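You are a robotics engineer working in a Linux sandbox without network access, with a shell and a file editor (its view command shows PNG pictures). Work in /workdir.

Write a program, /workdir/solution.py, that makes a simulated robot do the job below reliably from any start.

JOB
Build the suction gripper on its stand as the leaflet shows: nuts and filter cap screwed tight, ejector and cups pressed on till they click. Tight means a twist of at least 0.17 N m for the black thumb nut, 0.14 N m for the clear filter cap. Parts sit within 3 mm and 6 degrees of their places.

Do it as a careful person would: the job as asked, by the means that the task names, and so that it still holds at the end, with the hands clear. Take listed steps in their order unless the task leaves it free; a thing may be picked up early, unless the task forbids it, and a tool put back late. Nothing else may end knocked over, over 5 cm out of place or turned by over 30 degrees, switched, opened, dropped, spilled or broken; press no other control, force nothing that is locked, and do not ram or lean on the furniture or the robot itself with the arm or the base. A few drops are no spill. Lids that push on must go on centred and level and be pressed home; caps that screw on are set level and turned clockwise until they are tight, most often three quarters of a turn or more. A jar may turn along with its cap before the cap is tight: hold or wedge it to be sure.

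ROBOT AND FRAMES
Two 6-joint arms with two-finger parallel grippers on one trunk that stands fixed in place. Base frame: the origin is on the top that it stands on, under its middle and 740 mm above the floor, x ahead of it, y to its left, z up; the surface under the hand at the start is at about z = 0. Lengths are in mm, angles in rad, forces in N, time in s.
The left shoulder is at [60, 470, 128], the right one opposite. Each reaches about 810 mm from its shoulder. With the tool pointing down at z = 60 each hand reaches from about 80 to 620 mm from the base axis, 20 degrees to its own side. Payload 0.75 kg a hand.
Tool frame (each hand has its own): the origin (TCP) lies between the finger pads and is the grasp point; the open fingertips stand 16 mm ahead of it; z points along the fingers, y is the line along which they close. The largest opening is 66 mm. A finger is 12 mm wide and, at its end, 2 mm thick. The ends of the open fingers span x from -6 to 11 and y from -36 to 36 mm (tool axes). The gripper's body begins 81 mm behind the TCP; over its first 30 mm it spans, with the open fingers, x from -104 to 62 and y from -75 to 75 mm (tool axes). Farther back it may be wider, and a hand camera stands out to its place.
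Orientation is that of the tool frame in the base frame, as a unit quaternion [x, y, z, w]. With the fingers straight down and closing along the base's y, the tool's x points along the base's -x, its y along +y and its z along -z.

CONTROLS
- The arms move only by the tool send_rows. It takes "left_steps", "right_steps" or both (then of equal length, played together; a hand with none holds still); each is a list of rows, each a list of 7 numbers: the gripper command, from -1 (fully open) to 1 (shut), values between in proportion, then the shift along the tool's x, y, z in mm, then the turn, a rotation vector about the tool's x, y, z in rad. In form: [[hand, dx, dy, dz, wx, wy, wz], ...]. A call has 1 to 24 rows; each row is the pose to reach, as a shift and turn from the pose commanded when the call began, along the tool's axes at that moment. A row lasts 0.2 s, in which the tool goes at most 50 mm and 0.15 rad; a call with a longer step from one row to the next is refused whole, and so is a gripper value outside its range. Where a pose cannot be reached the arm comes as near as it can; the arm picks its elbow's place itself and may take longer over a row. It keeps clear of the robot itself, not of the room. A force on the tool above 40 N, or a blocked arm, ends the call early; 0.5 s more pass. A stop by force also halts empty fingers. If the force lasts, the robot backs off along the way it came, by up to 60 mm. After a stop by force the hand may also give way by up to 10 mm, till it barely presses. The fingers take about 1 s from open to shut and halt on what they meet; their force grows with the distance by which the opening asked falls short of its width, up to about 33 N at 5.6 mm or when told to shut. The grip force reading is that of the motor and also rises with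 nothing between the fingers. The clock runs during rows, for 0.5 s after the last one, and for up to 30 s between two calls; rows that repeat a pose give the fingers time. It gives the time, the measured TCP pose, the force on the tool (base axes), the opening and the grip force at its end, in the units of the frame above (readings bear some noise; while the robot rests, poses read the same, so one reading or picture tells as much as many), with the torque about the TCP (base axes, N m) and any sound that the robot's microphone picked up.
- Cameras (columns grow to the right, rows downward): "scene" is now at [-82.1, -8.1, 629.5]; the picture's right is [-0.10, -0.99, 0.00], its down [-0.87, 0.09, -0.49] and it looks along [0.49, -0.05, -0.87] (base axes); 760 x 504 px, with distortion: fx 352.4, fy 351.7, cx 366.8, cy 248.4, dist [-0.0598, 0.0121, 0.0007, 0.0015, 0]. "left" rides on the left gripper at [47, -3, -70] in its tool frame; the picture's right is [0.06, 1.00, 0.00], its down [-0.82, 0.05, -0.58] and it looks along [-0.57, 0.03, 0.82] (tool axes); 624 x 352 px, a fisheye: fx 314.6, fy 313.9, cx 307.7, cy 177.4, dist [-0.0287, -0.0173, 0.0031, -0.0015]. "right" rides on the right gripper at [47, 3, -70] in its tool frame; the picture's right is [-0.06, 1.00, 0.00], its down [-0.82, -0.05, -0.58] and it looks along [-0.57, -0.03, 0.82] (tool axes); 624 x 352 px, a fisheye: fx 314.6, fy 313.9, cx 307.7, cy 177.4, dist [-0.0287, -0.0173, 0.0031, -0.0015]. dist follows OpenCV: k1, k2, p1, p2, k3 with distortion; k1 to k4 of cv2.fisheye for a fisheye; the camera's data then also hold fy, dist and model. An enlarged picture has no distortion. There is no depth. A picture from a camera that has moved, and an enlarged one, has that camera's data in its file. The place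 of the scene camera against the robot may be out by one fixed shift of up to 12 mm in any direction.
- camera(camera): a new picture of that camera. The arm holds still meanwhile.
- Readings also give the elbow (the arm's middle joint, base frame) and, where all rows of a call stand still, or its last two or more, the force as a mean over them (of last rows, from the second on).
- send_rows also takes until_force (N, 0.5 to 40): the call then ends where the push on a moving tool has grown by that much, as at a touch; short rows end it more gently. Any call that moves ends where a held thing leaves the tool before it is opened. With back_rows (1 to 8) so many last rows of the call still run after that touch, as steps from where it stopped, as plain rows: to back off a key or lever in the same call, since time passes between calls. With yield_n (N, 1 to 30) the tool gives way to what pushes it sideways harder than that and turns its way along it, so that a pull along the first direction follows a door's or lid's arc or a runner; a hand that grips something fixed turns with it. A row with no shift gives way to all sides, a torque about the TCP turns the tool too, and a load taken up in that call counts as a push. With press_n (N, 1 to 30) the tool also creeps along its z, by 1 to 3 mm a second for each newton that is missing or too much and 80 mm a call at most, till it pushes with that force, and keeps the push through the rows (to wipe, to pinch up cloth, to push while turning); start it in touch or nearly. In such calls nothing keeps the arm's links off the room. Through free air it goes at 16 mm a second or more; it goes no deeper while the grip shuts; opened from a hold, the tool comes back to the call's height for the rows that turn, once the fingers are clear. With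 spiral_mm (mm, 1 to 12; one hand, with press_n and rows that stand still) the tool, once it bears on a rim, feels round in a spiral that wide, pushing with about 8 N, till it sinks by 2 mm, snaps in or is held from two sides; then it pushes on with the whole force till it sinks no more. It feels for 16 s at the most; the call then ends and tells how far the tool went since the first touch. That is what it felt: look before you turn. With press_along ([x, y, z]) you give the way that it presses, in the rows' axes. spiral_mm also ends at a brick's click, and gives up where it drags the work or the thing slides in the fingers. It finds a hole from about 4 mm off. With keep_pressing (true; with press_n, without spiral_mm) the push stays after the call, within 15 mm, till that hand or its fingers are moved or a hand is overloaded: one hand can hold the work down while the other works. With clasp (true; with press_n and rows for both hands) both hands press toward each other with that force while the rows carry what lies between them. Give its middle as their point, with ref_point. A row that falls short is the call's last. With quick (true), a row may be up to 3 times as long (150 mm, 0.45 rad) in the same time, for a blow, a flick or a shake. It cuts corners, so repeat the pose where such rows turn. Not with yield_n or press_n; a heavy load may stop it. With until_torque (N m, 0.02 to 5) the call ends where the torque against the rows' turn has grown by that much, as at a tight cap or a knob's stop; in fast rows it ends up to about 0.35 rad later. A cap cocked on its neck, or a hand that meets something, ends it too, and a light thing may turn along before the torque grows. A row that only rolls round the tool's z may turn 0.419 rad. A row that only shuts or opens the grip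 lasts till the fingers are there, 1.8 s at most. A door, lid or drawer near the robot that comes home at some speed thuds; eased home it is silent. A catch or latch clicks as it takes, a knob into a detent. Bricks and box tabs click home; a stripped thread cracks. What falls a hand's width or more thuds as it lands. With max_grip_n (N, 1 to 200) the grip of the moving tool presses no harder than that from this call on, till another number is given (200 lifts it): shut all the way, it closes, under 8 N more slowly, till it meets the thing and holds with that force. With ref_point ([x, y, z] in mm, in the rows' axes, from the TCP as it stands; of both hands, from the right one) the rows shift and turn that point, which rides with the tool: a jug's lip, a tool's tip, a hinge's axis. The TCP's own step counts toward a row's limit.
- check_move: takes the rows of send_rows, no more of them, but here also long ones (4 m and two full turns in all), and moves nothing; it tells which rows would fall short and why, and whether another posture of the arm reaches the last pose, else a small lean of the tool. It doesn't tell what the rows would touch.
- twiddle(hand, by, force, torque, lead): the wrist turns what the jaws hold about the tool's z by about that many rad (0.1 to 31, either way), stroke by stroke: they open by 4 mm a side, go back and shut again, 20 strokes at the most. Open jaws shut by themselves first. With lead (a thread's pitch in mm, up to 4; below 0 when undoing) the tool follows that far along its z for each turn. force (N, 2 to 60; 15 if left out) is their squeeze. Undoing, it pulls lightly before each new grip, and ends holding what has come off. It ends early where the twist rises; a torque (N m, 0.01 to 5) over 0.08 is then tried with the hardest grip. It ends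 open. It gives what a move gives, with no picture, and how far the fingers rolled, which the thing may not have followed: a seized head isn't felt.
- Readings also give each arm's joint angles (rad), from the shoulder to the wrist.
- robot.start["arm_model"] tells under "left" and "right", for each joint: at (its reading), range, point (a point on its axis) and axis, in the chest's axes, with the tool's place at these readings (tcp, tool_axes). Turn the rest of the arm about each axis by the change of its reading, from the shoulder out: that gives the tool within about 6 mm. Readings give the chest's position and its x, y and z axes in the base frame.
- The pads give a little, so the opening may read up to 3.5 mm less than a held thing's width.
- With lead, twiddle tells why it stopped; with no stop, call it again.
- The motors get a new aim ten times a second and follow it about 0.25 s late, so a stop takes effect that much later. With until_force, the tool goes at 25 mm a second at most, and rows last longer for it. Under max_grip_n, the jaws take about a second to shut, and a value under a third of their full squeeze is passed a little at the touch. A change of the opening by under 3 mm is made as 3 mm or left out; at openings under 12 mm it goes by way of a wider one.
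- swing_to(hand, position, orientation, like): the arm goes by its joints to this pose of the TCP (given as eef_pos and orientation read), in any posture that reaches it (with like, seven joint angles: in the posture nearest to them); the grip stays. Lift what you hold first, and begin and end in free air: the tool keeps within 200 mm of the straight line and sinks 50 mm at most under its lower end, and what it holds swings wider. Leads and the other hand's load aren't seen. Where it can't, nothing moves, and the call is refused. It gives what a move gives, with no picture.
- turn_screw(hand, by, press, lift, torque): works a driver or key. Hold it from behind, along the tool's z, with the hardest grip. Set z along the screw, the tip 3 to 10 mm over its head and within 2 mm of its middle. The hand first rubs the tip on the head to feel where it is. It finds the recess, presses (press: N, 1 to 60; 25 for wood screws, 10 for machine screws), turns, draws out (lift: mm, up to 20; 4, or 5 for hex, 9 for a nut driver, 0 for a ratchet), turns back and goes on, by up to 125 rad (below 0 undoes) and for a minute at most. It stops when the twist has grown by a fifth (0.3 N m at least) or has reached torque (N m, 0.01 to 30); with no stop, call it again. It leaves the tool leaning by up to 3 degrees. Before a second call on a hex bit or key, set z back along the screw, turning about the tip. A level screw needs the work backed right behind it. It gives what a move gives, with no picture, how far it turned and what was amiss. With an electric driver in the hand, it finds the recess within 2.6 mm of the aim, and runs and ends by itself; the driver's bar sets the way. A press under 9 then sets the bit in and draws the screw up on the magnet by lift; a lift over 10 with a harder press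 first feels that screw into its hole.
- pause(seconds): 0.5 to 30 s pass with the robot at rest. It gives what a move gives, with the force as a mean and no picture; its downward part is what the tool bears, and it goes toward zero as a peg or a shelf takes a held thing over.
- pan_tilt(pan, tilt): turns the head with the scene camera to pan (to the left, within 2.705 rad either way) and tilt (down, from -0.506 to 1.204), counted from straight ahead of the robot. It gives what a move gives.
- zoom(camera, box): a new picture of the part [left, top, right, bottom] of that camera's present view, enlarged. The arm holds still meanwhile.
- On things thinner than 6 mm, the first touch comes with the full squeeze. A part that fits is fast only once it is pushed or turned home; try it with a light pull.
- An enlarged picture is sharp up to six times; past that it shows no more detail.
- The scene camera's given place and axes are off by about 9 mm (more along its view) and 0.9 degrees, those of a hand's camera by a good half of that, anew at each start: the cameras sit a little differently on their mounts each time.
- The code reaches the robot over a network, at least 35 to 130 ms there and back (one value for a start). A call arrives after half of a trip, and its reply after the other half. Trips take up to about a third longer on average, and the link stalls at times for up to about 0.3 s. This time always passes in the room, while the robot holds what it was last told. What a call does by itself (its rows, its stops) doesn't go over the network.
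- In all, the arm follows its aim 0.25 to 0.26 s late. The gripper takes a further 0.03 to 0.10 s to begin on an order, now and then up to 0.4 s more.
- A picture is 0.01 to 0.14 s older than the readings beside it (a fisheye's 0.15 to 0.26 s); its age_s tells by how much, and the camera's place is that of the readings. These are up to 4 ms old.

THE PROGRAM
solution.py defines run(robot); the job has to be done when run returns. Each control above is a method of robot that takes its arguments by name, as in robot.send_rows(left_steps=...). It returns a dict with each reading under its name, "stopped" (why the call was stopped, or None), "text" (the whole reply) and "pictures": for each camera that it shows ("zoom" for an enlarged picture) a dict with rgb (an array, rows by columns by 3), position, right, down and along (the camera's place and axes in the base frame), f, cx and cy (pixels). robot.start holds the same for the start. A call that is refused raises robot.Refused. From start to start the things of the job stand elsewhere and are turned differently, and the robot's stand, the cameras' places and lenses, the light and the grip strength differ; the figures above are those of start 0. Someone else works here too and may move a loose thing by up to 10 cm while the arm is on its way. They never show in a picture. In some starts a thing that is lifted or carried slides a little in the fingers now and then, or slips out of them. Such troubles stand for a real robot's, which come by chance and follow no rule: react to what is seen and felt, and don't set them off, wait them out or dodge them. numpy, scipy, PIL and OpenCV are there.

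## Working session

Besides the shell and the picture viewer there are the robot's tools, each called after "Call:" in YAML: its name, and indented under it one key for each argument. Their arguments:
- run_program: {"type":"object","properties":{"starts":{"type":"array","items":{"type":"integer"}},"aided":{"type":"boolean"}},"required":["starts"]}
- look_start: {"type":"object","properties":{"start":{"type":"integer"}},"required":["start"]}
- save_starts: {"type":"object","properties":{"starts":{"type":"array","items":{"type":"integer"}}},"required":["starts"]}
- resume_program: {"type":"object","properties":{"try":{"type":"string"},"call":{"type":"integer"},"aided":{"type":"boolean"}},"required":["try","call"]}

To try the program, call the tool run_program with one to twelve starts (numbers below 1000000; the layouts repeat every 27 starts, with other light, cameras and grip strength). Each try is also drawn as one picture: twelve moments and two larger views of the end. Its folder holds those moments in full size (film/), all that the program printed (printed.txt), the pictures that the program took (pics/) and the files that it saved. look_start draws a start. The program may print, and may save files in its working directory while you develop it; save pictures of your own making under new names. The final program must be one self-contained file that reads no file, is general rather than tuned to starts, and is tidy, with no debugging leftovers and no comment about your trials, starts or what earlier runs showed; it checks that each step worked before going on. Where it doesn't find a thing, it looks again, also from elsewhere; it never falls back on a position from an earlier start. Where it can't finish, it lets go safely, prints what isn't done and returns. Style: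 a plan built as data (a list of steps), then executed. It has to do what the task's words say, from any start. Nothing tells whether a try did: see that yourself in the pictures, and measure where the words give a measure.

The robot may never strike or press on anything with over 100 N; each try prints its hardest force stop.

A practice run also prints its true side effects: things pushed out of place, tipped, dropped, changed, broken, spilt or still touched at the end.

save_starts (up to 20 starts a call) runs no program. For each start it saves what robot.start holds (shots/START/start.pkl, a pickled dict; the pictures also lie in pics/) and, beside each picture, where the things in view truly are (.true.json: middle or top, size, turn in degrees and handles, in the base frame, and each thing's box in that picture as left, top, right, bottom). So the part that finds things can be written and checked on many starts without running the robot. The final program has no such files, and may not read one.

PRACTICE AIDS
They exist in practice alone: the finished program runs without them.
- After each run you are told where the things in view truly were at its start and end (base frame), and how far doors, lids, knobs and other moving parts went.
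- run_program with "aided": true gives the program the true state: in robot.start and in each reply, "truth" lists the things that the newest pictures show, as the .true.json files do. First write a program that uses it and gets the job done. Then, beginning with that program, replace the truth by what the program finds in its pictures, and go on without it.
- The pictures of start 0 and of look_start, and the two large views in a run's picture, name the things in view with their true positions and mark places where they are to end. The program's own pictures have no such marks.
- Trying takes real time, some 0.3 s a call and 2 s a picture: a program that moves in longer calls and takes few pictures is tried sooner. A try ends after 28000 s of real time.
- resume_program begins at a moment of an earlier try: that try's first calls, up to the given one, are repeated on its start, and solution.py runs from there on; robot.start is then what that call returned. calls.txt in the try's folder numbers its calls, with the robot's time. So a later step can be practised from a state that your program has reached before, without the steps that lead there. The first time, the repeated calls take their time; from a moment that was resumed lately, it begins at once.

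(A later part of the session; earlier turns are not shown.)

```bash
cd /workdir; cat src/00_head.py src/30_views.py src/35_things.py
```

```text
"""Builds the suction gripper on its stand, as its leaflet shows.

The head camera surveys the bench and the hand cameras correct the arms' readings. Each part is found by fitting
its drawing to the pictures, stood up if it lies, measured in the fingers, lined up by sight and then pushed or
screwed home. PLAN, at the end, lists the steps; each is checked before the next one begins.
"""
import collections
import functools
import itertools

import cv2
import numpy as np
from scipy.linalg import block_diag
from scipy.spatial import ConvexHull
from scipy.spatial.transform import Rotation

DEGREE = np.pi / 180
# ---------------------------------------------------------------- pictures and model fitting

BENCH_COLOUR = np.array([135.0, 152.0, 141.0])
FAINTEST_EDGE = 0.09
DRAWS = np.vstack([np.zeros(6), np.random.default_rng(0).normal(size=(3000, 6))])


def neutral(warm, cool):
    return [(0.055 + 0.6 * warm + 0.4 * cool) / 0.06, (0.13 - warm) / 0.1, (cool + 0.2) / 0.1, (0.25 - cool) / 0.1]


# Each test takes log(red / green), log(blue / green) and the log of the brightness against the bench's.
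PAINT_TESTS = {
    "red": lambda warm, cool, level: [(warm - 2 * cool - 0.6) / 0.35, (warm - 0.42) / 0.2],
    "yellow": lambda warm, cool, level: [(-0.33 - cool) / 0.25, (0.45 - warm) / 0.2, (warm + 0.08) / 0.1],
    "blue": lambda warm, cool, level: [(cool - warm - 0.4) / 0.3],
    "pink": lambda warm, cool, level: [(warm - 0.12) / 0.12, (cool + 0.02) / 0.06, (0.65 - warm) / 0.2],
    "dark": lambda warm, cool, level: [(-0.66 - level) / 0.4, (0.2 - np.abs(warm)) / 0.15, (0.2 - np.abs(cool)) / 0.15],
    "light": lambda warm, cool, level: [(level + 0.2) / 0.3, *neutral(warm, cool)],
    "grey": lambda warm, cool, level: neutral(warm, cool),
    "bench": lambda warm, cool, level: [-neutral(warm, cool)[0], (0.08 - cool) / 0.1, (cool + 0.3) / 0.1],
}


class View:
    """An enlarged (pinhole) picture, with the pose of its camera in the base frame and what rides with it."""

    def __init__(self, picture, pose, balance=(1.0, 1.0, 1.0)):
        self.rgb = picture["rgb"].astype(np.float32) * np.float32(balance)
        self.f, self.centre = picture["f"], np.array([picture["cx"], picture["cy"]])
        self.size = np.array(self.rgb.shape[1::-1])
        self.pose, self.riders = pose, []
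        self.tone = cv2.GaussianBlur(np.sqrt(self.rgb + 4), (0, 0), 0.8)
        self.maps = {}

    @property
    def covers(self):
        return [Body(rider.shape, self.pose @ rider.pose) for rider in self.riders]

    def white_balance(self):
        """The gains that give the bench top its usual colour."""
        r, g, b = colours = np.log(self.rgb[::3, ::3].reshape(-1, 3).T + 6)
        green = (g - 0.6 * r - 0.4 * b > 0.04) & (b - r < 0.35) & (g > 4.2)
        return BENCH_COLOUR / (np.exp(np.median(colours[:, green], 1)) - 6) if green.mean() > 0.05 else np.ones(3)

    def project(self, points):
        local = apply(inverse(self.pose), points)
        return local[..., :2] / np.maximum(local[..., 2:], 1e-3) * self.f + self.centre

    def rays(self, pixels):
        flat = (np.asarray(pixels, float) - self.centre) / self.f
        return np.concatenate([flat, np.ones_like(flat[..., :1])], -1) @ self.pose[:3, :3].T

    def on_level(self, pixels, z):
        rays = self.rays(pixels)
        return self.pose[:3, 3] + rays * (z - self.pose[2, 3]) / np.minimum(rays[..., 2:], -1e-3)

    def scale(self, point):
        """Pixels per mm at this point."""
        return self.f / max(apply(inverse(self.pose), point)[2], 20.0)

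    def holds(self, pixels, margin=3):
        return ((pixels > margin) & (pixels < self.size - 1 - margin)).all(-1)

    def behind(self, points, body, depth=0.0):
        """Which points the body hides, if they lay deeper by so much along their lines of sight."""
        back, eye = inverse(body.pose), self.pose[:3, 3]
        return body.shape.hides(apply(back, points + depth * unit(points - eye)), apply(back, eye))

    def share_seen(self, body, others):
        """How much of the body lies in the picture, with nothing known in front of it."""
        points = apply(body.pose, body.shape.dots)
        seen = self.holds(self.project(points))
        for other in (*others, *self.covers):
            if other is not body and seen.any():
                seen &= ~self.behind(points, other, -2.0)
        return seen.mean()

    def paint(self, name):
        """How much each pixel looks like this paint, from 0 to 1."""
        if "colour" not in self.maps:
            r, g, b = cv2.split(np.log(cv2.GaussianBlur(self.rgb, (0, 0), 1.0) + 6))
            self.maps["colour"] = r - g, b - g, (r + g + b) / 3 - np.log(BENCH_COLOUR.mean() + 6)
        if name not in self.maps:
            self.maps[name] = np.clip(np.minimum.reduce(PAINT_TESTS[name](*self.maps["colour"])) + 0.5, 0, 1)
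        return self.maps[name]

    def grain(self, blur):
        """The direction (as a doubled angle) and clarity of the edges round each pixel."""
        blur = 1.5 ** round(np.log(max(blur, 1)) / np.log(1.5))
        if "grain" not in self.maps:
            gx, gy = (cv2.Sobel(self.tone, cv2.CV_32F, a, 1 - a, scale=1 / 8) for a in (1, 0))
            xx, yy, xy = (cv2.transform(a * b, np.ones((1, 3))) for a, b in ((gx, gx), (gy, gy), (gx, gy)))
            self.maps["grain"] = np.dstack([xx - yy, 2 * xy]) / (xx + yy + 0.15 ** 2)[..., None]
        if blur not in self.maps:
            self.maps[blur] = cv2.GaussianBlur(self.maps["grain"], (0, 0), blur) * max(1, blur / 2)
        return self.maps[blur]

    def edges(self, body, others=(), step=6.0):
        """The body's edges that this view should show: local points, pixels, outward normals, paints."""
        local_eye = apply(inverse(body.pose), self.pose[:3, 3])
        spacing = max(step / self.scale(body.middle), body.shape.radius / 90)
        points, tangents, outs, paints = body.shape.edges(local_eye, spacing)
        world = apply(body.pose, points)
        pixels = self.project(world)
        keep = np.flatnonzero(self.holds(pixels))
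        keep = keep[~body.shape.hides((points + 0.25 * outs)[keep], local_eye)]
        lifted = apply(body.pose, points + 0.25 * outs)
        for other in (*others, *self.covers):
            if other is not body and len(keep):
                keep = keep[~self.behind(lifted[keep], other)]
        along = self.project(world[keep] + 0.1 * tangents[keep] @ body.pose[:3, :3].T) - pixels[keep]
        normals = unit(along[:, ::-1] * [1, -1])
        outward = ((self.project(lifted[keep]) - pixels[keep]) * normals).sum(1)
        return points[keep], pixels[keep], normals * np.where(outward < 0, -1, 1)[:, None], paints[keep]

    def sample(self, image, pixels):
        return cv2.remap(image, pixels.astype(np.float32), None, cv2.INTER_LINEAR, borderMode=cv2.BORDER_REPLICATE)

    def steps_across(self, pixels, normals, reach):
        """The three clearest steps in tone along each normal: their offsets and strengths."""
        offsets = np.arange(-reach - 2, reach + 3.0)
        line = pixels[:, None] + offsets[:, None] * normals[:, None]
        aside = (normals[:, ::-1] * [1, -1])[:, None] * 1.3
        tones = sum(self.sample(self.tone, line + k * aside) for k in (-1, 0, 1)) / 3
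        slope = np.linalg.norm(tones[:, 2:] - tones[:, :-2], axis=2) / 2
        before, middle, after = slope[:, :-2], slope[:, 1:-1], slope[:, 2:]
        peaks = np.where((middle >= before) & (middle > after), middle, 0)
        place = offsets[2:-2] + 0.5 * (before - after) / np.minimum(before - 2 * middle + after, -1e-6)
        best = np.argsort(-peaks, 1)[:, :3]
        strength = np.take_along_axis(peaks, best, 1)
        strength[(strength < FAINTEST_EDGE) | (strength < 0.25 * strength[:, :1])] = 0
        return np.take_along_axis(place, best, 1), strength


def stiffness(spread):
    """Information matrix of independent spreads (mm, mm, mm, degrees, degrees, degrees)."""
    return np.diag(1 / (np.array(spread, float) * [1, 1, 1, DEGREE, DEGREE, DEGREE]) ** 2)


def fit(views, bodies, free, others=(), reaches=(10, 5, 3), anchors=None):
    """Move the free bodies and views until the bodies' edges lie on the edges in the pictures.

    free maps a body or view to the information matrix, along its own axes, that ties it to its anchor, or else
    to its present pose. Returns the joint information matrix.
    """
    movers = list(free)
    anchors = [(anchors or {}).get(mover, mover.pose) for mover in movers]
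    prior = block_diag(*free.values())
    information = prior
    for reach in reaches:
        marks = []
        for view in views:
            for body in bodies:
                points, pixels, normals, _ = view.edges(body, (*bodies, *others))
                if len(points):
                    places, strengths = view.steps_across(pixels, normals, reach)
                    levels = (pixels * normals).sum(1)[:, None] + places
                    marks.append((view, body, points, normals, levels, strengths))
        for width in np.geomspace(reach * 1.3, max(reach * 0.45, 1.4), 5):
            information = prior.copy()
            pull = prior @ np.concatenate([offset(m.pose, a) for m, a in zip(movers, anchors)])
            for view, body, points, normals, levels, strengths in marks:
                relative = inverse(view.pose) @ body.pose
                local = apply(relative, points)
                flat = local[:, :2] / local[:, 2:]
                misses = ((flat * view.f + view.centre) * normals).sum(1)[:, None] - levels
                trust = np.clip(1 - (misses / width) ** 2, 0, 1) ** 2 * np.minimum(strengths / 0.35, 1)
                pick = trust.argmax(1)[:, None]
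                miss, weight = (np.take_along_axis(v, pick, 1)[:, 0] for v in (misses, trust))
                slope = np.c_[normals, -(normals * flat).sum(1)] * view.f / local[:, 2:]
                rows = np.zeros((len(points), 6 * len(movers)))
                if body in free:
                    own, k = slope @ relative[:3, :3], 6 * movers.index(body)
                    rows[:, k:k + 6] = np.c_[own, np.cross(points, own)]
                if view in free:
                    k = 6 * movers.index(view)
                    rows[:, k:k + 6] = -np.c_[slope, np.cross(local, slope)]
                weight = weight / (0.35 * width) ** 2 * min(1, 80 / max(weight.sum(), 1))
                information += rows.T @ (rows * weight[:, None])
                pull += rows.T @ (miss * weight)
            step = -np.linalg.solve(information, pull)
            for k, mover in enumerate(movers):
                mover.pose = nudged(mover.pose, step[6 * k:6 * k + 6])
    return information


def camera_pose(picture):
    axes = np.c_[picture["right"], picture["down"], picture["along"]]
    return frame(Rotation.from_matrix(axes).as_matrix(), picture["position"])


def stitched(pictures):
    """One picture made of enlargements from a camera that stood still."""
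    f = np.mean([picture["f"] for picture in pictures])
    spans = np.array([(np.array([(0, 0), p["rgb"].shape[1::-1]]) - [p["cx"], p["cy"]]) * f / p["f"] for p in pictures])
    low = spans[:, 0].min(0)
    width, height = (spans[:, 1].max(0) - low).astype(int)
    canvas = np.zeros((height, width, 3), np.uint8)
    for picture, (corner, _) in zip(pictures, spans):
        placing = np.c_[np.eye(2) * f / picture["f"], corner - low]
        cv2.warpAffine(picture["rgb"], placing, (width, height), canvas, cv2.INTER_LINEAR, cv2.BORDER_TRANSPARENT)
    return dict(pictures[0], rgb=canvas, f=f, cx=-low[0], cy=-low[1])


def agreement(view, bodies, moves, blur, others=()):
    """For each rigid move of the bodies, how well their edges and paints agree with the picture (1 is perfect)."""
    marks = [view.edges(body, (*bodies, *others)) for body in bodies]
    points = np.vstack([apply(body.pose, mark[0]) for body, mark in zip(bodies, marks)])
    normals, paints = (np.concatenate([mark[k] for mark in marks]) for k in (2, 3))
    if len(points) < 4:
        return np.zeros(len(moves))
    seen = (inverse(view.pose) @ moves).astype(np.float32)
    local = points.astype(np.float32) @ seen[:, :3, :3].transpose(0, 2, 1) + seen[:, None, :3, 3]
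    pixels = local[..., :2] / np.maximum(local[..., 2:], 1) * np.float32(view.f) + view.centre.astype(np.float32)
    weights = np.c_[normals[:, 0] ** 2 - normals[:, 1] ** 2, 2 * normals[:, 0] * normals[:, 1]].astype(np.float32)
    lines = (np.einsum("mpk,pk->mp", view.sample(view.grain(blur), pixels), weights) * view.holds(pixels)).sum(1)
    contrast = 0
    for paint in set(paints) - {0}:
        edge, out = pixels[:, paints == paint], normals[paints == paint].astype(np.float32) * (1.5 + blur)
        inside, outside = (view.sample(view.paint(PAINTS[paint]), edge + way * out) for way in (-1, 1))
        contrast = contrast + (inside - 0.7 * outside).sum(1)
    return 0.6 * lines / (len(points) + 6) + 0.5 * contrast / ((paints > 0).sum() + 4)


def shifts(reach, step):
    """Moves that cover a level disc."""
    marks = np.arange(-round(reach / step), round(reach / step) + 1) * step
    return np.array([shift(x, y) for x in marks for y in marks if np.hypot(x, y) <= reach + step / 2])


def tied(body, spread, axes=np.eye(3)):
    """The information matrix for a body whose middle may shift and turn by these spreads along the given axes."""
    turn = axes.T @ body.pose[:3, :3]
    lever = np.cross(np.eye(3), body.shape.middle).T
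    motion = np.block([[turn, turn @ lever], [0 * turn, turn]])
    return motion.T @ stiffness(spread) @ motion


def locate(view, bodies, mover, information, others=(), loose=()):
    """Find the pose of the mover, which is the view or the one body, within the spread that its information allows.

    Loose bodies may give a little meanwhile. Returns the bodies' agreement there, and the information then.
    """
    start, root = mover.pose, np.linalg.cholesky(np.linalg.inv(information))
    middles = np.array([body.middle for body in bodies])
    depth = max(np.linalg.norm(middles - view.pose[:3, 3], axis=1).min(), 80)
    lever = depth if mover is view else mover.shape.radius
    spread = np.linalg.norm(root * np.repeat([1, lever], 3)[:, None]) * view.f / depth / 1.5
    best, share = np.zeros(6), 1.3
    while share * spread > 2.5:
        draws = best + share * DRAWS[:3000 if share > 1 and spread > 10 else 900]
        steps = draws @ root.T
        nudges = np.tile(np.eye(4), (len(steps), 1, 1))
        nudges[:, :3, :3], nudges[:, :3, 3] = Rotation.from_rotvec(steps[:, 3:]).as_matrix(), steps[:, :3]
        moves = mover.pose @ np.linalg.inv(start @ nudges) if mover is view else start @ nudges @ inverse(mover.pose)
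        scores = agreement(view, bodies, moves, np.clip(share * spread / 4, 1.5, 8), others)
        choice = (scores - 0.003 * (draws ** 2).sum(1)).argmax()
        best, mover.pose, share = draws[choice], start @ nudges[choice], share * 0.42
    kept = {body: body.pose for body in loose}
    free = {mover: information} | {body: tied(body, (0.8, 0.8, 0.2, 0.05, 0.05, 0.25)) for body in loose}
    known = fit([view], bodies, free, others, (6, 4, 2), {mover: start})
    result = float(agreement(view, bodies, np.eye(4)[None], 1.5, others)[0])
    for body, pose in kept.items():
        body.pose = pose
    return result, np.linalg.inv(np.linalg.inv(known)[:6, :6])
# ---------------------------------------------------------------- kinds of things, and finding them

ROUND = 24
POOR_SCORE, FAIR_SCORE, GOOD_SCORE = 0.34, 0.45, 0.58
BACKBOARD = 130


class Kind:
    """A kind of thing: its shape, the patch of paint that gives it away, and the ways it rests on a level top."""

    def __init__(self, name, shape, paint, patch, mark, count=1, rests=(np.eye(3),), rare=(), folds=1, lift=0):
        self.name, self.shape, self.count, self.folds, self.lift = name, shape, count, folds, lift
        self.paint, self.patch, self.mark = paint, np.array(patch), np.array(mark, float)
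        self.small = shape.radius < 50
        self.rests, self.rare = ([self.resting(turn) for turn in turns] for turns in (rests, rare))

    def resting(self, turn):
        """The pose with this turn that has its lowest point at z = 0 and its middle over the origin."""
        middle = turn @ self.shape.middle
        return frame(turn, (-middle[0], -middle[1], -(self.shape.skin @ turn[2]).min()))

    def turned(self, rest, step):
        """The rest in all the headings that can be told apart."""
        folds = self.folds if abs(rest[2, 2]) > 0.99 else 1
        return [frame(rot_z(yaw * DEGREE)) @ rest for yaw in np.arange(0, 360 / folds, step)]

    def like(self, pose, other):
        """Of the poses that look the same as this one, the nearest to the other."""
        turn = pose[:3, :3].T @ other[:3, :3]
        spin, step = np.arctan2(turn[1, 0] - turn[0, 1], turn[0, 0] + turn[1, 1]), 2 * np.pi / self.folds
        return pose @ frame(rot_z(spin if self.folds == ROUND else round(spin / step) * step))

    def squared(self, pose):
        """A pose that looks the same; a round thing's y axis is made level."""
        side = np.cross(UP, pose[:3, 2]) if abs(pose[2, 2]) < 0.995 else np.array([0.0, 1.0, 0.0])
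        return self.like(pose, frame(swing(pose[:3, 1], unit(side)) @ pose[:3, :3])) if self.folds == ROUND else pose


def tipped(*degrees):
    return [rot_x(angle * DEGREE) for angle in degrees]


KINDS = {kind.name: kind for kind in (
    Kind("leaflet", LEAFLET, "light", (420, 40), (0, 20, 0)),
    Kind("manifold", MANIFOLD, "blue", (242, 62), (0, 0, 12)),
    Kind("stand", STAND, "grey", (215, 94), (0, 0, 7)),
    Kind("wide tray", WIDE_TRAY, "pink", (192, 98), (0, 0, 10)),
    Kind("long tray", LONG_TRAY, "pink", (242, 66), (0, 0, 8)),
    Kind("keeper", KEEPER, "light", (148, 52), (0, 0, 8), folds=2, lift=12),
    Kind("ejector", EJECTOR, "yellow", (14, 14), (0, 9.7, 47), 1,
         [rot_y(np.pi / 2), rot_y(-np.pi / 2), np.eye(3)], tipped(90, -90)),
    Kind("cup", CUP, "red", (20, 20), (0, 0, 15), 4, tipped(0, 88, 180), tipped(60, 120), ROUND),
    Kind("plunger", PLUNGER, "yellow", (14, 14), (0, 0, 15), 4, tipped(0), tipped(30, 55, 78, 98), ROUND),
    Kind("cap", CAP, "grey", (32, 32), (0, 0, 20), 1, tipped(0), tipped(92, 180), ROUND),
    Kind("nut", NUT, "dark", (20, 20), (0, 0, 10), 2, tipped(0, 90, 180), tipped(45), ROUND),
    Kind("filter", FILTER, "light", (14, 14), (0, 0, 17), 1, tipped(0), tipped(90), ROUND))}


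class Thing(Body):
    def __init__(self, kind, pose):
        super().__init__(kind.shape, pose)
        self.kind, self.score, self.fitted = kind, 0.0, False


class Relief:
    """The height of what stands on the bench, cell by cell."""

    CELL, CORNER, SIZE = 2.0, np.array([-260.0, -760.0]), (540, 760)

    def __init__(self, bodies):
        heights = np.zeros(self.SIZE, np.float32)
        for body in bodies:
            skin = body.skin
            np.maximum.at(heights, self.cells(skin), skin[:, 2].astype(np.float32))
        self.widened = {0: cv2.morphologyEx(heights, cv2.MORPH_CLOSE, np.ones((3, 3), np.uint8))}

    def cells(self, points):
        cells = ((points[..., :2] - self.CORNER) / self.CELL + 0.5).astype(int)
        return tuple(np.clip(cells[..., k], 0, size - 1) for k, size in enumerate(self.SIZE))

    def grown(self, margin):
        """The greatest height within the margin of each cell; a margin below 0 gives the least."""
        if margin not in self.widened:
            size = 2 * round(abs(margin) / self.CELL) + 1
            disc = cv2.getStructuringElement(cv2.MORPH_ELLIPSE if size < 30 else cv2.MORPH_RECT, (size, size))
            self.widened[margin] = (cv2.dilate if margin > 0 else cv2.erode)(self.widened[0], disc)
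        return self.widened[margin]

    def at(self, points, margin=0):
        return self.grown(margin)[self.cells(points)]


def level_grid(middle, reach, cell):
    marks = np.arange(-reach, reach + cell / 2, cell)
    return np.stack(np.meshgrid(marks + middle[0], marks + middle[1], middle[2:], indexing="ij"), -1)[:, :, 0]


def patches(view, kind, middle, reach):
    """Where the picture shows a patch of the kind's paint and size: points and headings, the clearest first."""
    cell = 2.0 if kind.small else 4.0
    grid = level_grid((*middle[:2], kind.mark[2] + kind.lift), reach, cell)
    pixels = view.project(grid)
    paint = view.sample(view.paint(kind.paint), pixels) * view.holds(pixels)
    inner, outer = (tuple(((kind.patch[::-1] + rim) / cell / 2).astype(int) * 2 + 1) for rim in (-2, 6 * cell))
    share, size, found = np.prod(inner) / np.prod(outer), len(grid), []
    for yaw in (0,) if kind.small else range(0, 180, 3):
        turning = cv2.getRotationMatrix2D(((size - 1) / 2,) * 2, -yaw, 1)
        turned = cv2.warpAffine(paint, turning, (size, size))
        inside = cv2.blur(turned, inner)
        contrast = inside - 0.85 * (cv2.blur(turned, outer) - share * inside) / (1 - share)
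        peaks = (contrast > 0.22) & (contrast >= cv2.dilate(contrast, np.ones((9, 9))))
        for row, column in np.argwhere(peaks):
            point = grid[size // 2, size // 2] + rot_z(yaw * DEGREE) @ (grid[row, column] - grid[size // 2, size // 2])
            found.append((contrast[row, column], point, yaw * DEGREE))
    return [(point, yaw) for _, point, yaw in sorted(found, key=lambda entry: -entry[0])]


def score(view, body, others):
    return float(agreement(view, [body], np.eye(4)[None], max(1.0, 0.5 * view.scale(body.middle)), others)[0])


class Bench:
    """Everything known about the bench and what stands on it."""

    def __init__(self):
        self.fixtures = [Body(ARM_BASE, shift(*shoulder[:2])) for shoulder in SHOULDERS.values()]
        self.fixtures.append(Body(MAST, np.eye(4)))
        self.things, self.low, self.high = [], Relief.CORNER, np.array([800.0, 750.0])

    def bodies(self, without=()):
        return [body for body in self.fixtures + self.things if body not in without]

    def named(self, name):
        return [thing for thing in self.things if thing.kind.name == name]

    def loose(self, name):
        return [thing for thing in self.named(name) if not thing.fitted]

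    def landmarks(self):
        return [thing for thing in self.things if not thing.kind.small and thing.kind.name != "leaflet"]

    def relief(self, without=()):
        """The relief of all that is known, with a wall to the right of the bench and a board behind it."""
        relief = Relief(self.bodies(without))
        far, right = relief.cells(np.array([self.high[0], self.low[1]]))
        relief.widened[0][far:], relief.widened[0][:, :right] = BACKBOARD, 2000
        return relief

    def trace(self, view):
        """Take the edges of the bench top from a picture of all of it."""
        grid = level_grid((300, 0, 0), 760, 4)
        pixels = view.project(grid)
        green = (view.sample(view.paint("bench"), pixels) > 0.6) & view.holds(pixels)
        green = cv2.morphologyEx(green.astype(np.uint8), cv2.MORPH_OPEN, np.ones((7, 7), np.uint8))
        _, labels, sizes, _ = cv2.connectedComponentsWithStats(cv2.dilate(green, np.ones((25, 25), np.uint8)))
        top = grid[(green > 0) & (labels == 1 + sizes[1:, cv2.CC_STAT_AREA].argmax())][:, :2]
        self.low, self.high = top.min(0), top.max(0)

    def inset(self, points):
        """How far points lie inside the bench's edges."""
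        return np.minimum(points[..., :2] - self.low, self.high - points[..., :2]).min(-1)

    def candidates(self, view, kind, known, middle=(280, 0), reach=680, rare=False):
        """Things of this kind that the picture may show among the known bodies, each with its score."""
        slabs = [body for body in known if isinstance(body, Thing) and not body.kind.small]
        ground = Relief(slabs)
        tops = {round(body.pose[2, 3] + solid.corners[:, 2].max()) for body in slabs
                for solid in body.shape.solids if isinstance(solid, Prism)}
        levels = sorted(top for top in tops | {0} if top < 70) if kind.small else [kind.lift]
        screens = [body for body in (*known, *view.covers) if body not in slabs or body.kind.name == "leaflet"]
        found, tried, wanted = [], [], kind.count - sum(body in known for body in self.named(kind.name))
        for point, yaw in patches(view, kind, middle, reach):
            if len(tried) > (24 if kind.small else 8) or sum(thing.score > GOOD_SCORE for thing in found) >= wanted:
                break
            if (self.inset(point) < 3 or any(norm(point - other) < 0.6 * kind.patch[1] for other in tried)
                    or any(view.behind(point[None], body, 40 * kind.small)[0] for body in screens)):
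                continue
            tried.append(point)
            near = [body for body in known if norm(body.middle - point) < body.shape.radius + kind.shape.radius + 90]
            guesses = []
            for rest, level in itertools.product(kind.rare if rare else kind.rests, levels):
                mark = view.on_level(view.project(point), level + apply(rest, kind.mark)[2])
                if kind.small and not ground.at(mark, -14) - 2 < level < ground.at(mark, 14) + 2:
                    continue
                turns = kind.turned(rest, 300 / kind.shape.radius) if kind.small else [frame(rot_z(yaw + a)) for a in (0, np.pi)]
                poses = [shift(*(mark - apply(turn, kind.mark))) @ turn for turn in turns]
                guesses.append(self.best_guess(view, kind, poses, near))
                guesses[-1].score -= self.misfit(guesses[-1], ground) / 2
            guesses = [guess for guess in sorted(guesses, key=lambda guess: -guess.score)[:4] if guess.score > 0.27]
            for thing in guesses:
                lean = 8 if rare else 0.05
                fit([view], [thing], {thing: tied(thing, (4, 4, 0.05 + rare, lean, lean, 10))}, near, (7, 4, 2))
                thing.score = score(view, thing, near) - 0.05 * rare - self.misfit(thing, ground)
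            if guesses:
                found.append(max(guesses, key=lambda guess: guess.score))
                screens += [found[-1]] * (found[-1].score > GOOD_SCORE)
        return found

    @staticmethod
    def best_guess(view, kind, poses, near):
        scale, step = view.scale(poses[0][:3, 3]), 2.0 if kind.small else 3.0
        moves, best = shifts(8 * step, step), Thing(kind, poses[0])
        for pose in poses:
            scores = agreement(view, [Body(kind.shape, pose)], moves, 0.6 * step * scale, near)
            if scores.max() > best.score:
                best.pose, best.score = moves[scores.argmax()] @ pose, scores.max()
        return best

    @staticmethod
    def misfit(thing, ground):
        """A penalty for sinking into what is known, or for floating beside it."""
        skin = thing.skin
        sunk = (ground.at(skin, -2) - skin[:, 2]).max()
        afloat = skin[:, 2].min() - ground.at(thing.middle, 4) if thing.kind.small else 0
        return float(np.clip(max(sunk, afloat) - 2.5, 0, 6) * 0.04)

    def add_best(self, view, candidates):
        """Take in the best candidates that don't overlap what is there, up to each kind's count."""
        for thing in sorted(candidates, key=lambda candidate: -candidate.score):
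            if thing.score > FAIR_SCORE and len(self.named(thing.kind.name)) < thing.kind.count:
                if not any(overlap(view, thing, other) for other in self.things if other.kind.small == thing.kind.small):
                    self.things.append(thing)

    def missing(self, small):
        return [kind for kind in KINDS.values() if kind.small == small and len(self.named(kind.name)) < kind.count]

    def find_large(self, view):
        for kind in self.missing(small=False):
            self.add_best(view, self.candidates(view, kind, self.bodies()))

    def find_small(self, view, **region):
        for rare in (False, True):
            self.add_best(view, [thing for kind in self.missing(small=True)
                                 for thing in self.candidates(view, kind, self.bodies(), rare=rare, **region)])


def overlap(view, thing, other):
    """Whether the picture shows the thing's mark, or most of it, in the same place as the other."""
    shared = view.behind(apply(thing.pose, np.vstack([thing.kind.mark, thing.shape.dots])), other, 80)
    return shared[0] or shared.mean() > 0.5
```

```bash
cd /workdir; cat src/40_arm.py src/45_grips.py
```

```text
# ---------------------------------------------------------------- arms

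UPPER_ARM, UPPER_ARM_BEND = np.hypot(59.55, 300), np.arctan2(59.55, 300)
FOREARM, WRIST_TO_TCP = 300.0, 199.75
WIDEST = 66.0
SHOULDERS = {"left": np.array([60.0, 470.0, 128.0]), "right": np.array([60.0, -470.0, 128.0])}
READING_SIGNS = {"left": np.array([-1, 1, 1, -1, 1, -1]), "right": np.ones(6)}
JOINTS_LOW = np.array([-2.9, -1.6, 0.3, -2.2, 0.25, -2.9])
JOINTS_HIGH = np.array([2.9, 1.12, 2.8, 2.2, 2.08, 2.9])
LAG_LOW = np.array([-10, -32, -26, -10, -12, -13]) / 1000
LAG_HIGH = np.array([10, 14, 14, 10, 12, 13]) / 1000
SLACK = np.array([19, 44, 38, 17, 16, 18]) / 1000
DEAD_BAND = np.array([10, 24, 17, 7, 6, 7]) / 1000
FINGERS_DOWN = np.diag([-1.0, 1.0, -1.0])
WIDE, CLOSE = 0.096, 0.212


def arm_layout(shoulder, joints):
    """Tool poses, elbows and wrists for rows of joint angles."""
    waist, upper, lower = joints[:, :1], joints[:, 1:2] + UPPER_ARM_BEND, joints[:, 1:2] + joints[:, 2:3]
    outward = np.c_[np.cos(waist), np.sin(waist), 0 * waist]
    elbows = shoulder + UPPER_ARM * (np.sin(upper) * outward + np.cos(upper) * UP)
    wrists = elbows + FOREARM * (np.sin(lower) * outward + np.cos(lower) * UP)
    turns = Rotation.from_euler("ZY", np.c_[waist, lower - np.pi / 2]) * Rotation.from_euler("XYX", joints[:, 3:])
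    poses = np.tile(np.eye(4), (len(joints), 1, 1))
    poses[:, :3, :3] = turns.as_matrix() @ rot_y(np.pi / 2)
    poses[:, :3, 3] = wrists + WRIST_TO_TCP * poses[:, :3, 2]
    return poses, elbows, wrists


def arm_angles(shoulder, poses):
    """Joint angles, elbow up, for rows of tool poses; a pose out of reach gives a straight elbow."""
    x, y, z = (poses[:, :3, 3] - WRIST_TO_TCP * poses[:, :3, 2] - shoulder).T
    span, lean, waist = np.sqrt(x * x + y * y + z * z), np.arctan2(np.hypot(x, y), z), np.arctan2(y, x)
    upper, lower = (np.arccos(np.clip((a * a + span * span - b * b) / (2 * a * span), -1, 1))
                    for a, b in ((UPPER_ARM, FOREARM), (FOREARM, UPPER_ARM)))
    forearm = Rotation.from_euler("ZY", np.c_[waist, lean + lower - np.pi / 2]).as_matrix()
    m = forearm.transpose(0, 2, 1) @ poses[:, :3, :3] @ rot_y(-np.pi / 2)
    return np.c_[waist, lean - upper - UPPER_ARM_BEND, upper + lower + UPPER_ARM_BEND,
                 np.arctan2(m[:, 1, 0], -m[:, 2, 0]), np.arccos(np.clip(m[:, 0, 0], -1, 1)),
                 np.arctan2(m[:, 0, 1], m[:, 0, 2])]


def in_range(joints):
    return ((joints > JOINTS_LOW) & (joints < JOINTS_HIGH)).all(-1)


def grip_for(width):
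    return float(np.clip(1 - 2 * width / WIDEST, -1, 1))


class Arm:
    """One arm: its readings, its commanded joints, and what the cameras have taught about its errors."""

    def __init__(self, robot, name):
        self.robot, self.name, self.shoulder = robot, name, SHOULDERS[name]
        self.read(robot.start)
        self.aim, self.grip, self.back = self.joints, -1.0, SLACK
        self.stated_mount = inverse(self.stated(self.joints)) @ camera_pose(robot.start["pictures"][name])
        self.mount, self.balance = self.stated_mount, np.ones(3)
        self.errors = np.zeros(14)
        self.doubt = np.diag(np.array([0.035, 0.015, 0.015, 0.06, 0.06, 0.06, 0.003, 0.003,
                                       1.0, 1.0, 1.0, 0.008, 0.008, 0.008]) ** 2)
        self.fix, self.taught_at = np.eye(4), np.zeros(6)
        self.part, self.hold = None, None

    @property
    def laden(self):
        return self.part is not None and not self.part.kind.small

    def read(self, reply):
        joints = np.delete(reply[self.name + "_joint angles"], 2) * READING_SIGNS[self.name]
        self.read_pose(frame(self.stated(joints)[:3, :3], reply[self.name + "_eef_pos"]))
        self.opening = reply[self.name + "_grip_width"]

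    def read_pose(self, pose):
        self.joints = arm_angles(self.shoulder, pose[None])[0]

    def stated(self, joints):
        """The tool pose as the robot states it."""
        return arm_layout(self.shoulder, joints[None])[0][0]

    @staticmethod
    def bending(joints, errors):
        """True minus read joint angles: fixed offsets, and a sag that grows with the reach."""
        reach = np.sin(joints[:, 1:2] + UPPER_ARM_BEND) + np.sin(joints[:, 1:2] + joints[:, 2:3]) - 1.4
        return errors[:6] + reach * np.r_[0, errors[6:8], 0, 0, 0]

    def layout(self, joints, errors=None):
        """True tool poses, elbows and wrists for rows of read joint angles."""
        errors = self.errors if errors is None else errors
        poses, elbows, wrists = arm_layout(self.shoulder, joints + self.bending(joints, errors))
        return self.fix @ poses @ nudged(np.eye(4), errors[8:]), elbows, wrists

    def pose(self, joints=None):
        return self.layout((self.joints if joints is None else joints)[None])[0][0]

    def solve(self, poses):
        """The joint readings at which the tool truly stands at these poses."""
        flanges = inverse(self.fix) @ np.reshape(poses, (-1, 4, 4)) @ inverse(nudged(np.eye(4), self.errors[8:]))
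        joints = arm_angles(self.shoulder, flanges)
        return (joints - self.bending(joints, self.errors)).reshape(np.shape(poses)[:-2] + (6,))

    def camera_doubt(self):
        """How the camera's pose depends on the errors, and its covariance along its own axes."""
        nudges = self.errors + 1e-5 * np.eye(len(self.errors))
        camera = self.pose() @ self.mount
        slopes = np.array([offset(self.layout(self.joints[None], e)[0][0] @ self.mount, camera) for e in nudges]).T
        slopes /= 1e-5
        play = 4.0 if self.laden else 1.0
        return slopes, slopes @ self.doubt @ slopes.T + np.linalg.inv(stiffness([1.0] * 3 + [0.25] * 3)) * play

    def learn(self, camera, information):
        """Take in where a picture has shown the camera to be."""
        self.fix = np.eye(4)
        slopes, spread = self.camera_doubt()
        gain = self.doubt @ slopes.T @ np.linalg.inv(spread)
        if not self.laden and np.abs(self.joints - self.taught_at).max() > 0.2:
            self.taught_at = self.joints
            self.errors = self.errors + gain @ offset(camera, self.pose() @ self.mount)
            self.doubt = self.doubt - gain @ (spread - np.linalg.inv(information)) @ gain.T
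        self.fix = camera @ inverse(self.pose() @ self.mount)

    def call(self, control, **arguments):
        reply = getattr(self.robot, control)(**arguments)
        self.read(reply)
        return reply

    def follow(self, path, **options):
        """Command these joint angles row by row. Returns the last reply."""
        rows = []
        for before, after in zip([self.aim, *path], path):
            step = offset(self.stated(after), self.stated(before))
            rows += list(np.linspace(before, after, int(max(norm(step[:3]) / 46, norm(step[3:]) / 0.145)) + 2)[1:])
        for first in range(0, len(rows), 24):
            stretch, origin = np.array(rows[first:first + 24]), self.stated(self.aim)
            steps = [[self.grip, *offset(pose, origin).tolist()] for pose in arm_layout(self.shoulder, stretch)[0]]
            reply = self.call("send_rows", **{self.name + "_steps": steps}, **options)
            self.aim = self.joints + np.clip(stretch[-1] - self.joints, LAG_LOW, LAG_HIGH)
            if reply["stopped"]:
                self.aim = self.joints
                break
        return reply

    def sweep(self, corners, pace):
        """Rows along straight stretches in joint space that ease in and out; pace is in mm a row."""
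        corners = np.array([self.aim, *corners])
        fine = np.vstack([np.linspace(a, b, 40, endpoint=False) for a, b in zip(corners, corners[1:])] + [corners[-1]])
        poses = arm_layout(self.shoulder, fine)[0]
        turns = Rotation.from_matrix(poses[1:, :3, :3] @ poses[:-1, :3, :3].transpose(0, 2, 1)).magnitude()
        lengths = np.max([np.linalg.norm(np.diff(poses[:, :3, 3], axis=0), axis=1) / pace, turns / 0.14], 0)
        way = np.r_[0, np.cumsum(lengths + 1e-9)]
        count = int(way[-1]) + 2
        steps = np.minimum(np.minimum(np.arange(count) + 1, np.arange(count, 0, -1)) / 2, 1)
        marks = np.cumsum(steps) / steps.sum() * way[-1]
        return list(np.array([np.interp(marks, way, column) for column in fine.T]).T)

    def line(self, start, end):
        """Joint angles along a straight line between two true poses."""
        move = gap(end, start)
        shares = np.linspace(0, 1, int(norm(move[:3]) / 15) + 2)[1:]
        return self.solve([frame(rot(move[3:] * s) @ start[:3, :3], start[:3, 3] + move[:3] * s) for s in shares])

    def come_down(self, corners, pace):
        """Sweep along these joint angles, and end with every joint bearing against its friction as self.back says."""
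        rows = self.sweep([*corners[:-1], corners[-1] + self.back], pace)
        return self.follow([*rows, *(corners[-1] + self.back * share for share in (0.8, 0.55, 0.3, 0.1, 0))])

    def bear_for(self, pose):
        """Let each joint bear the way that it turns when the tool sinks on this pose."""
        rise = self.solve(raised(pose, 12)) - self.solve(pose)
        self.back = np.where(np.abs(rise) > 0.003, np.sign(rise), [1, -1, -1, 1, 1, 1]) * np.maximum(np.abs(rise), SLACK)

    def settle(self, pose, within=0.6):
        """Come down again and again on a true pose, correcting the command, till the tool stands there."""
        for gain in (1.0, 0.9, 0.6, 0.6):
            if norm(gap(self.pose(), pose) * [1, 1, 0.25, 30, 30, 15]) < within:
                break
            self.come_down([self.aim + gain * (self.solve(pose) - self.joints)], 15)
            note('   settle', deg6(gap(self.pose(), pose)))  #DEV

    def glide(self, pose, pace=6, **options):
        """Go straight to a true pose; the command of a joint that has to turn round first crosses its dead band."""
        path = self.line(self.pose(), pose)
        ways = path[-1] - self.joints
        turning = (ways * self.back > 0) & (np.abs(ways) > 0.006)
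        lag = self.aim - self.joints + turning * np.sign(ways) * DEAD_BAND
        self.back = np.where(turning, -self.back, self.back)
        rows = self.sweep([self.joints + lag, *(path + lag)], pace)
        return self.follow([*rows, rows[-1]], **options)

    def push(self, force, rows=3, **options):
        """Press straight down with this force."""
        pose = self.pose()
        down = offset(self.stated(self.solve(raised(pose, -10))), self.stated(self.solve(pose)))[:3]
        return self.follow([self.aim] * rows, press_n=force, press_along=unit(down).tolist(), **options)

    def set_opening(self, width, **options):
        self.grip = grip_for(width)
        return self.follow([self.aim] * 2, **options)

    def look(self, trim):
        """An enlarged picture from the hand's camera, with this share cut off at either side."""
        height, width = self.robot.start["pictures"][self.name]["rgb"].shape[:2]
        box = [round(trim * width), 0, round((1 - trim) * width), height]
        picture = self.robot.zoom(camera=self.name, box=box)["pictures"]["zoom"]
        self.read_pose(camera_pose(picture) @ inverse(self.stated_mount))
        view = View(picture, self.pose() @ self.mount, self.balance)
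        view.riders = [Body(hand_shape(round(self.opening)), inverse(self.mount))]
        if self.part:
            self.part.pose = self.pose() @ self.hold
        return view

    def calibrate(self):
        """Find the camera's colour cast, and its place on the hand from where it sees the open fingers."""
        self.balance = np.ones(3)
        self.balance = self.look(WIDE).white_balance()
        view = self.look(WIDE)
        view.pose, view.riders = self.stated_mount, []
        fingers = Body(hand_shape(round(self.opening)), np.eye(4))
        result, _ = locate(view, [fingers], view, stiffness((5.5, 5.5, 5.5, 0.5, 0.5, 0.5)))
        note('mount', self.name, result, deg6(gap(view.pose, self.stated_mount)), self.balance)  #DEV
        if result > GOOD_SCORE:
            self.mount = view.pose
        return result > GOOD_SCORE
# ---------------------------------------------------------------- ways to hold the parts, and routes to their seats

PAD_X = 3.0
HOVER = 55.0
PLAYS = ((7.0, 0.0), (4.5, 0.2), (2.5, 1.8))
CROWDING = ((16, 0.1), (10, 0.3), (6, 0.8), (4, 2.0), (2, 5.0), (0, np.inf))
RELAY_COST = 3.5
SHARED_SPOT = np.array([170.0, 0.0])

# A hold: the point between the pads, how far it lies along the tool's z, the part's width there, the turn that lays
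# the part's y along the line on which the fingers close, their greatest lean about that line (degrees), and a cost.
Hold = collections.namedtuple("Hold", "point depth width turn lean cost")
ACROSS, FLAT, ENDS = np.eye(3), rot_z(np.pi / 2), rot_x(np.pi / 2)
HOLDS = {
    "manifold": [Hold((0, 0, 10), 11.5, 56, ACROSS, 30, 0), *[Hold((x, 0, 10), 11.5, 56, ACROSS, 15, 4) for x in (-22, 22)]],
    "plunger": [Hold((0, 0, 36), 6, 9.6, ACROSS, 180, 0), Hold((0, 0, 23), 13, 10, ACROSS, 180, 2),
                Hold((0, 0, 47), 10, 10, ACROSS, 30, 2), Hold((0, 0, 27.5), 13.5, 55, ENDS, 0, 6)],
    "keeper": [Hold((0, 0, 4), 11, 52, ACROSS, 30, 0), Hold((0, 0, 4), 14, 52, ACROSS, 8, 2)],
    "nut": [Hold((0, 0, 10), 9.5, 23.4, ACROSS, 180, 0), Hold((0, 0, 10.5), 13, 23.4, ACROSS, 180, 0.9),
            Hold((0, 0, 7.5), 9, 15, ENDS, 0, 1)],
    "filter": [Hold((0, 0, 13), 8, 14, ACROSS, 180, 0), Hold((0, 0, 13), 13, 14, ACROSS, 180, 1),
               Hold((0, 0, 11), 12, 22, ENDS, 0, 2)],
    "cap": [Hold((0, 0, 23), 6, 30.6, ACROSS, 180, 0), Hold((0, 0, 24), 12, 30.6, ACROSS, 180, 0.8),
            Hold((0, 0, 18), 6, 36, ENDS, 0, 2)],
    "ejector": [Hold((0, 0, 24), 8, 40, ACROSS, 180, 0), Hold((0, 0, 24), 12, 40, ACROSS, 180, 0.5),
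                Hold((0, 0, 28), 10, 18, FLAT, 180, 0.3), Hold((0, 7, 28), 11, 56, ENDS, 180, 3)],
    "cup": [Hold((0, 0, 17), 8, 21, ACROSS, 180, 0), Hold((0, 0, 17), 12, 21, ACROSS, 180, 0.6),
            Hold((0, 0, 4), 11, 14, ACROSS, 180, 2.5), Hold((0, 0, 13.5), 10, 27, ENDS, 0, 2)]}

Move = collections.namedtuple("Move", "cost arm thing grip width destination final")


@functools.cache
def grips_of(kind):
    """Tool poses in the part's frame, by hold and by spin about its axis, with each hold's width and cost."""
    grips = []
    for hold in HOLDS[kind.name]:
        leans = [angle for angle in np.arange(-180, 180, 7.5) if abs(angle) <= hold.lean]
        for angle, flip in itertools.product(leans, (0, np.pi) if kind.folds == 1 or not hold.lean else (0,)):
            turn = hold.turn @ rot_y(angle * DEGREE) @ FINGERS_DOWN @ rot_z(flip)
            grips.append((frame(turn, hold.point - turn @ (PAD_X, 0, hold.depth)), hold.width, hold.cost))
    tools, widths, costs = map(np.array, zip(*grips))
    spins = np.array([frame(rot_z(2 * np.pi * k / kind.folds)) for k in range(kind.folds)])
    return spins @ tools[:, None], widths, costs


def crowding(relief, poses, points, wider, under):
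    """For each pose, a cost that grows as its points come near what stands on the bench."""
    world = points @ poses[:, :3, :3].transpose(0, 2, 1) + poses[:, None, :3, 3]
    cells, costs = relief.cells(world), np.zeros(len(poses))
    for margin, cost in CROWDING:
        costs[(relief.grown(margin + wider)[cells] > world[..., 2] - under).any(1)] = cost
    return costs


def hand_crowding(relief, tools, opening, spare=0):
    blades, body = hand_points(round(opening))
    return np.maximum(crowding(relief, tools, blades, spare, 1.5 + spare), crowding(relief, tools, body, 6, 6 + spare))


def arm_strain(relief, arm, joints):
    """For each posture, a cost that grows near the end of the reach; infinite out of range or in collision."""
    _, elbows, wrists = arm.layout(joints)
    forearm = np.linspace(elbows, wrists, 6, axis=1)
    blocked = (relief.at(forearm, 56) > forearm[..., 2] - 50).any(1) | ~in_range(joints)
    cramped = np.minimum(joints - JOINTS_LOW, JOINTS_HIGH - joints) / [0.2, 0.1, 0.5, 0.3, 0.3, 0.3]
    return np.where(blocked, np.inf, (np.clip(1 - cramped, 0, 1) ** 2).sum(1) * 1.5)


def opening_costs(relief, tools, width, plays=PLAYS):
    """For each play between the open fingers and the part, what it costs to have the hand at these poses."""
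    return np.array([hand_crowding(relief, tools, min(width + 2 * play, WIDEST)) + cost for play, cost in plays])


def best_opening(relief, tool, width):
    return min(width + 2 * PLAYS[opening_costs(relief, tool[None], width).argmin()][0], WIDEST)


def grip_costs(relief, arms, kind, pose, plays=PLAYS[1:], headroom=HOVER):
    """What it costs each arm to take the part at this pose by each of its grips."""
    grips, widths, _ = grips_of(kind)
    tools = pose @ grips
    tilt, roll = np.arccos(np.clip(-tools[..., 2, 2], -1, 1)) / (50 * DEGREE), np.abs(tools[..., 2, 1]) / DEGREE
    common = np.where((tilt < 1.25) & (roll < 22), 0.6 * tilt ** 2 + tilt ** 4 + (roll / 12) ** 2, np.inf)
    for width in set(widths):
        chosen = np.isfinite(common) & (widths == width)[:, None]
        common[chosen] += opening_costs(relief, tools[chosen], width, plays).min(0)
    costs, chosen = np.array([common] * len(arms)), np.isfinite(common)
    for row, arm in zip(costs, arms if chosen.any() else ()):
        row[chosen] += np.max([arm_strain(relief, arm, arm.solve(raised(tools[chosen], h))) for h in (0, headroom)], 0)
    return costs


def relay_poses(bench, relief, kind):
    """Ways to set a part down on bare places, well apart, where both arms have the best chance of reaching it."""
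    grid = level_grid((240, 0, 0), 340, 10).reshape(-1, 3)
    room = np.sum([relief.at(grid, round(kind.shape.radius) + rim) < 1 for rim in (14, 30, 46, 62)], 0)
    spots = []
    for k in np.argsort(np.linalg.norm(grid[:, :2] - SHARED_SPOT, axis=1) / 70 - room):
        if len(spots) < 3 and room[k] and bench.inset(grid[k]) > 90 and all(norm(grid[k] - s) > 80 for s in spots):
            spots.append(grid[k])
    turns = [turn for rest in kind.rests for turn in kind.turned(rest, 45)]
    return [kind.squared(shift(*spot) @ turn) for spot in spots for turn in turns]


def first_move(bench, arms, thing, seat, depth, failures, direct=True, relays=False):
    """The first move of the cheapest way to bring the thing to its seat: at once, or by way of relays on the bench."""
    kind, relief = thing.kind, bench.relief([thing])
    grips, widths, hold_costs = grips_of(kind)
    thing.pose = kind.squared(thing.pose)
    picks = grip_costs(relief, arms, kind, thing.pose) + hold_costs[:, None]
    for tool in failures:
        misses = np.linalg.norm((thing.pose @ grips - tool)[..., :3, :] * [60, 60, 60, 1], axis=(2, 3))
        picks += 2 * np.exp(-(misses / 40) ** 2)
    ends = [seat] + (relay_poses(bench, relief, kind) if relays else [])
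    tables = [grip_costs(relief, arms, kind, seat, headroom=depth + 30)]
    tables += [grip_costs(relief, arms, kind, pose, PLAYS[1:2]) for pose in ends[1:]]
    best = np.array([table.min(2) for table in tables])
    links = (best[:, None] + best[None] + hold_costs).min((2, 3)) + RELAY_COST
    onward = np.r_[0, links[1:, 0]]
    onward = np.minimum(onward, (links + onward).min(1))
    if not direct:
        onward = np.r_[np.inf, np.minimum(onward[1:], 20)]
    totals = picks.min(2) + best + onward[:, None, None]
    end, side, hold = np.unravel_index(totals.argmin(), totals.shape)
    grip, last = (grips[hold, table[side, hold].argmin()] for table in (picks, tables[end]))
    return Move(totals.min(), arms[side], thing, grip, widths[hold], ends[end] @ last @ inverse(grip), end == 0)


def best_move(bench, arms, things, seat, depth, failures):
    """The cheapest move that brings one of these things nearer to the seat; relays are tried only at need."""
    for relays in (False, True):
        moves = [first_move(bench, arms, thing, seat, depth, failures, relays=relays) for thing in things]
        move = min(moves, key=lambda move: move.cost)
        if move.cost < RELAY_COST + 2:
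            break
    return move


def route(relief, arm, pose):
    """Joint angles at the corners of the best clear way to a true pose, or None."""
    start, ends, ways = arm.pose(), np.array([arm.joints, arm.solve(pose)]), []
    for height, tucked in itertools.product((0, 130, 180, 240, 320), (False, True)):
        tops = arm.solve([raised(end, max(height - end[2, 3], 0)) for end in (start, pose)])
        tops = np.where(in_range(tops)[:, None], tops, ends)
        inner = arm.solve(frame(FINGERS_DOWN, arm.shoulder * [1, 1, 0] + (300, 0, max(height, 130))))
        hubs = np.where([1, 0, 0, 0, 0, 1], tops, inner) if tucked else []
        corners = np.array([ends[0], tops[0], *hubs, tops[1], ends[1]])
        joints = np.vstack([np.linspace(a, b, int(np.abs(b - a).max() / 0.04) + 2) for a, b in zip(corners, corners[1:])])
        tools = arm.layout(joints)[0]
        away = np.min([np.linalg.norm(tools[:, :2, 3] - end[:2, 3], axis=1) for end in (start, pose)], 0) > 25
        costs = np.zeros(len(tools))
        for spare, chosen, worst in ((0, away | True, 40), (14, away, 3)):
            near = hand_crowding(relief, tools[chosen], arm.opening, spare)
            if arm.part:
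                near += crowding(relief, tools[chosen] @ arm.hold, arm.part.shape.dots, spare, spare - 2)
            costs[chosen] += np.minimum(near, worst)
        costs += 40 * np.isinf(arm_strain(relief, arm, joints))
        ways.append((costs.sum() + 0.03 * len(joints), corners[1:]))
    return min(ways, key=lambda way: way[0])
```

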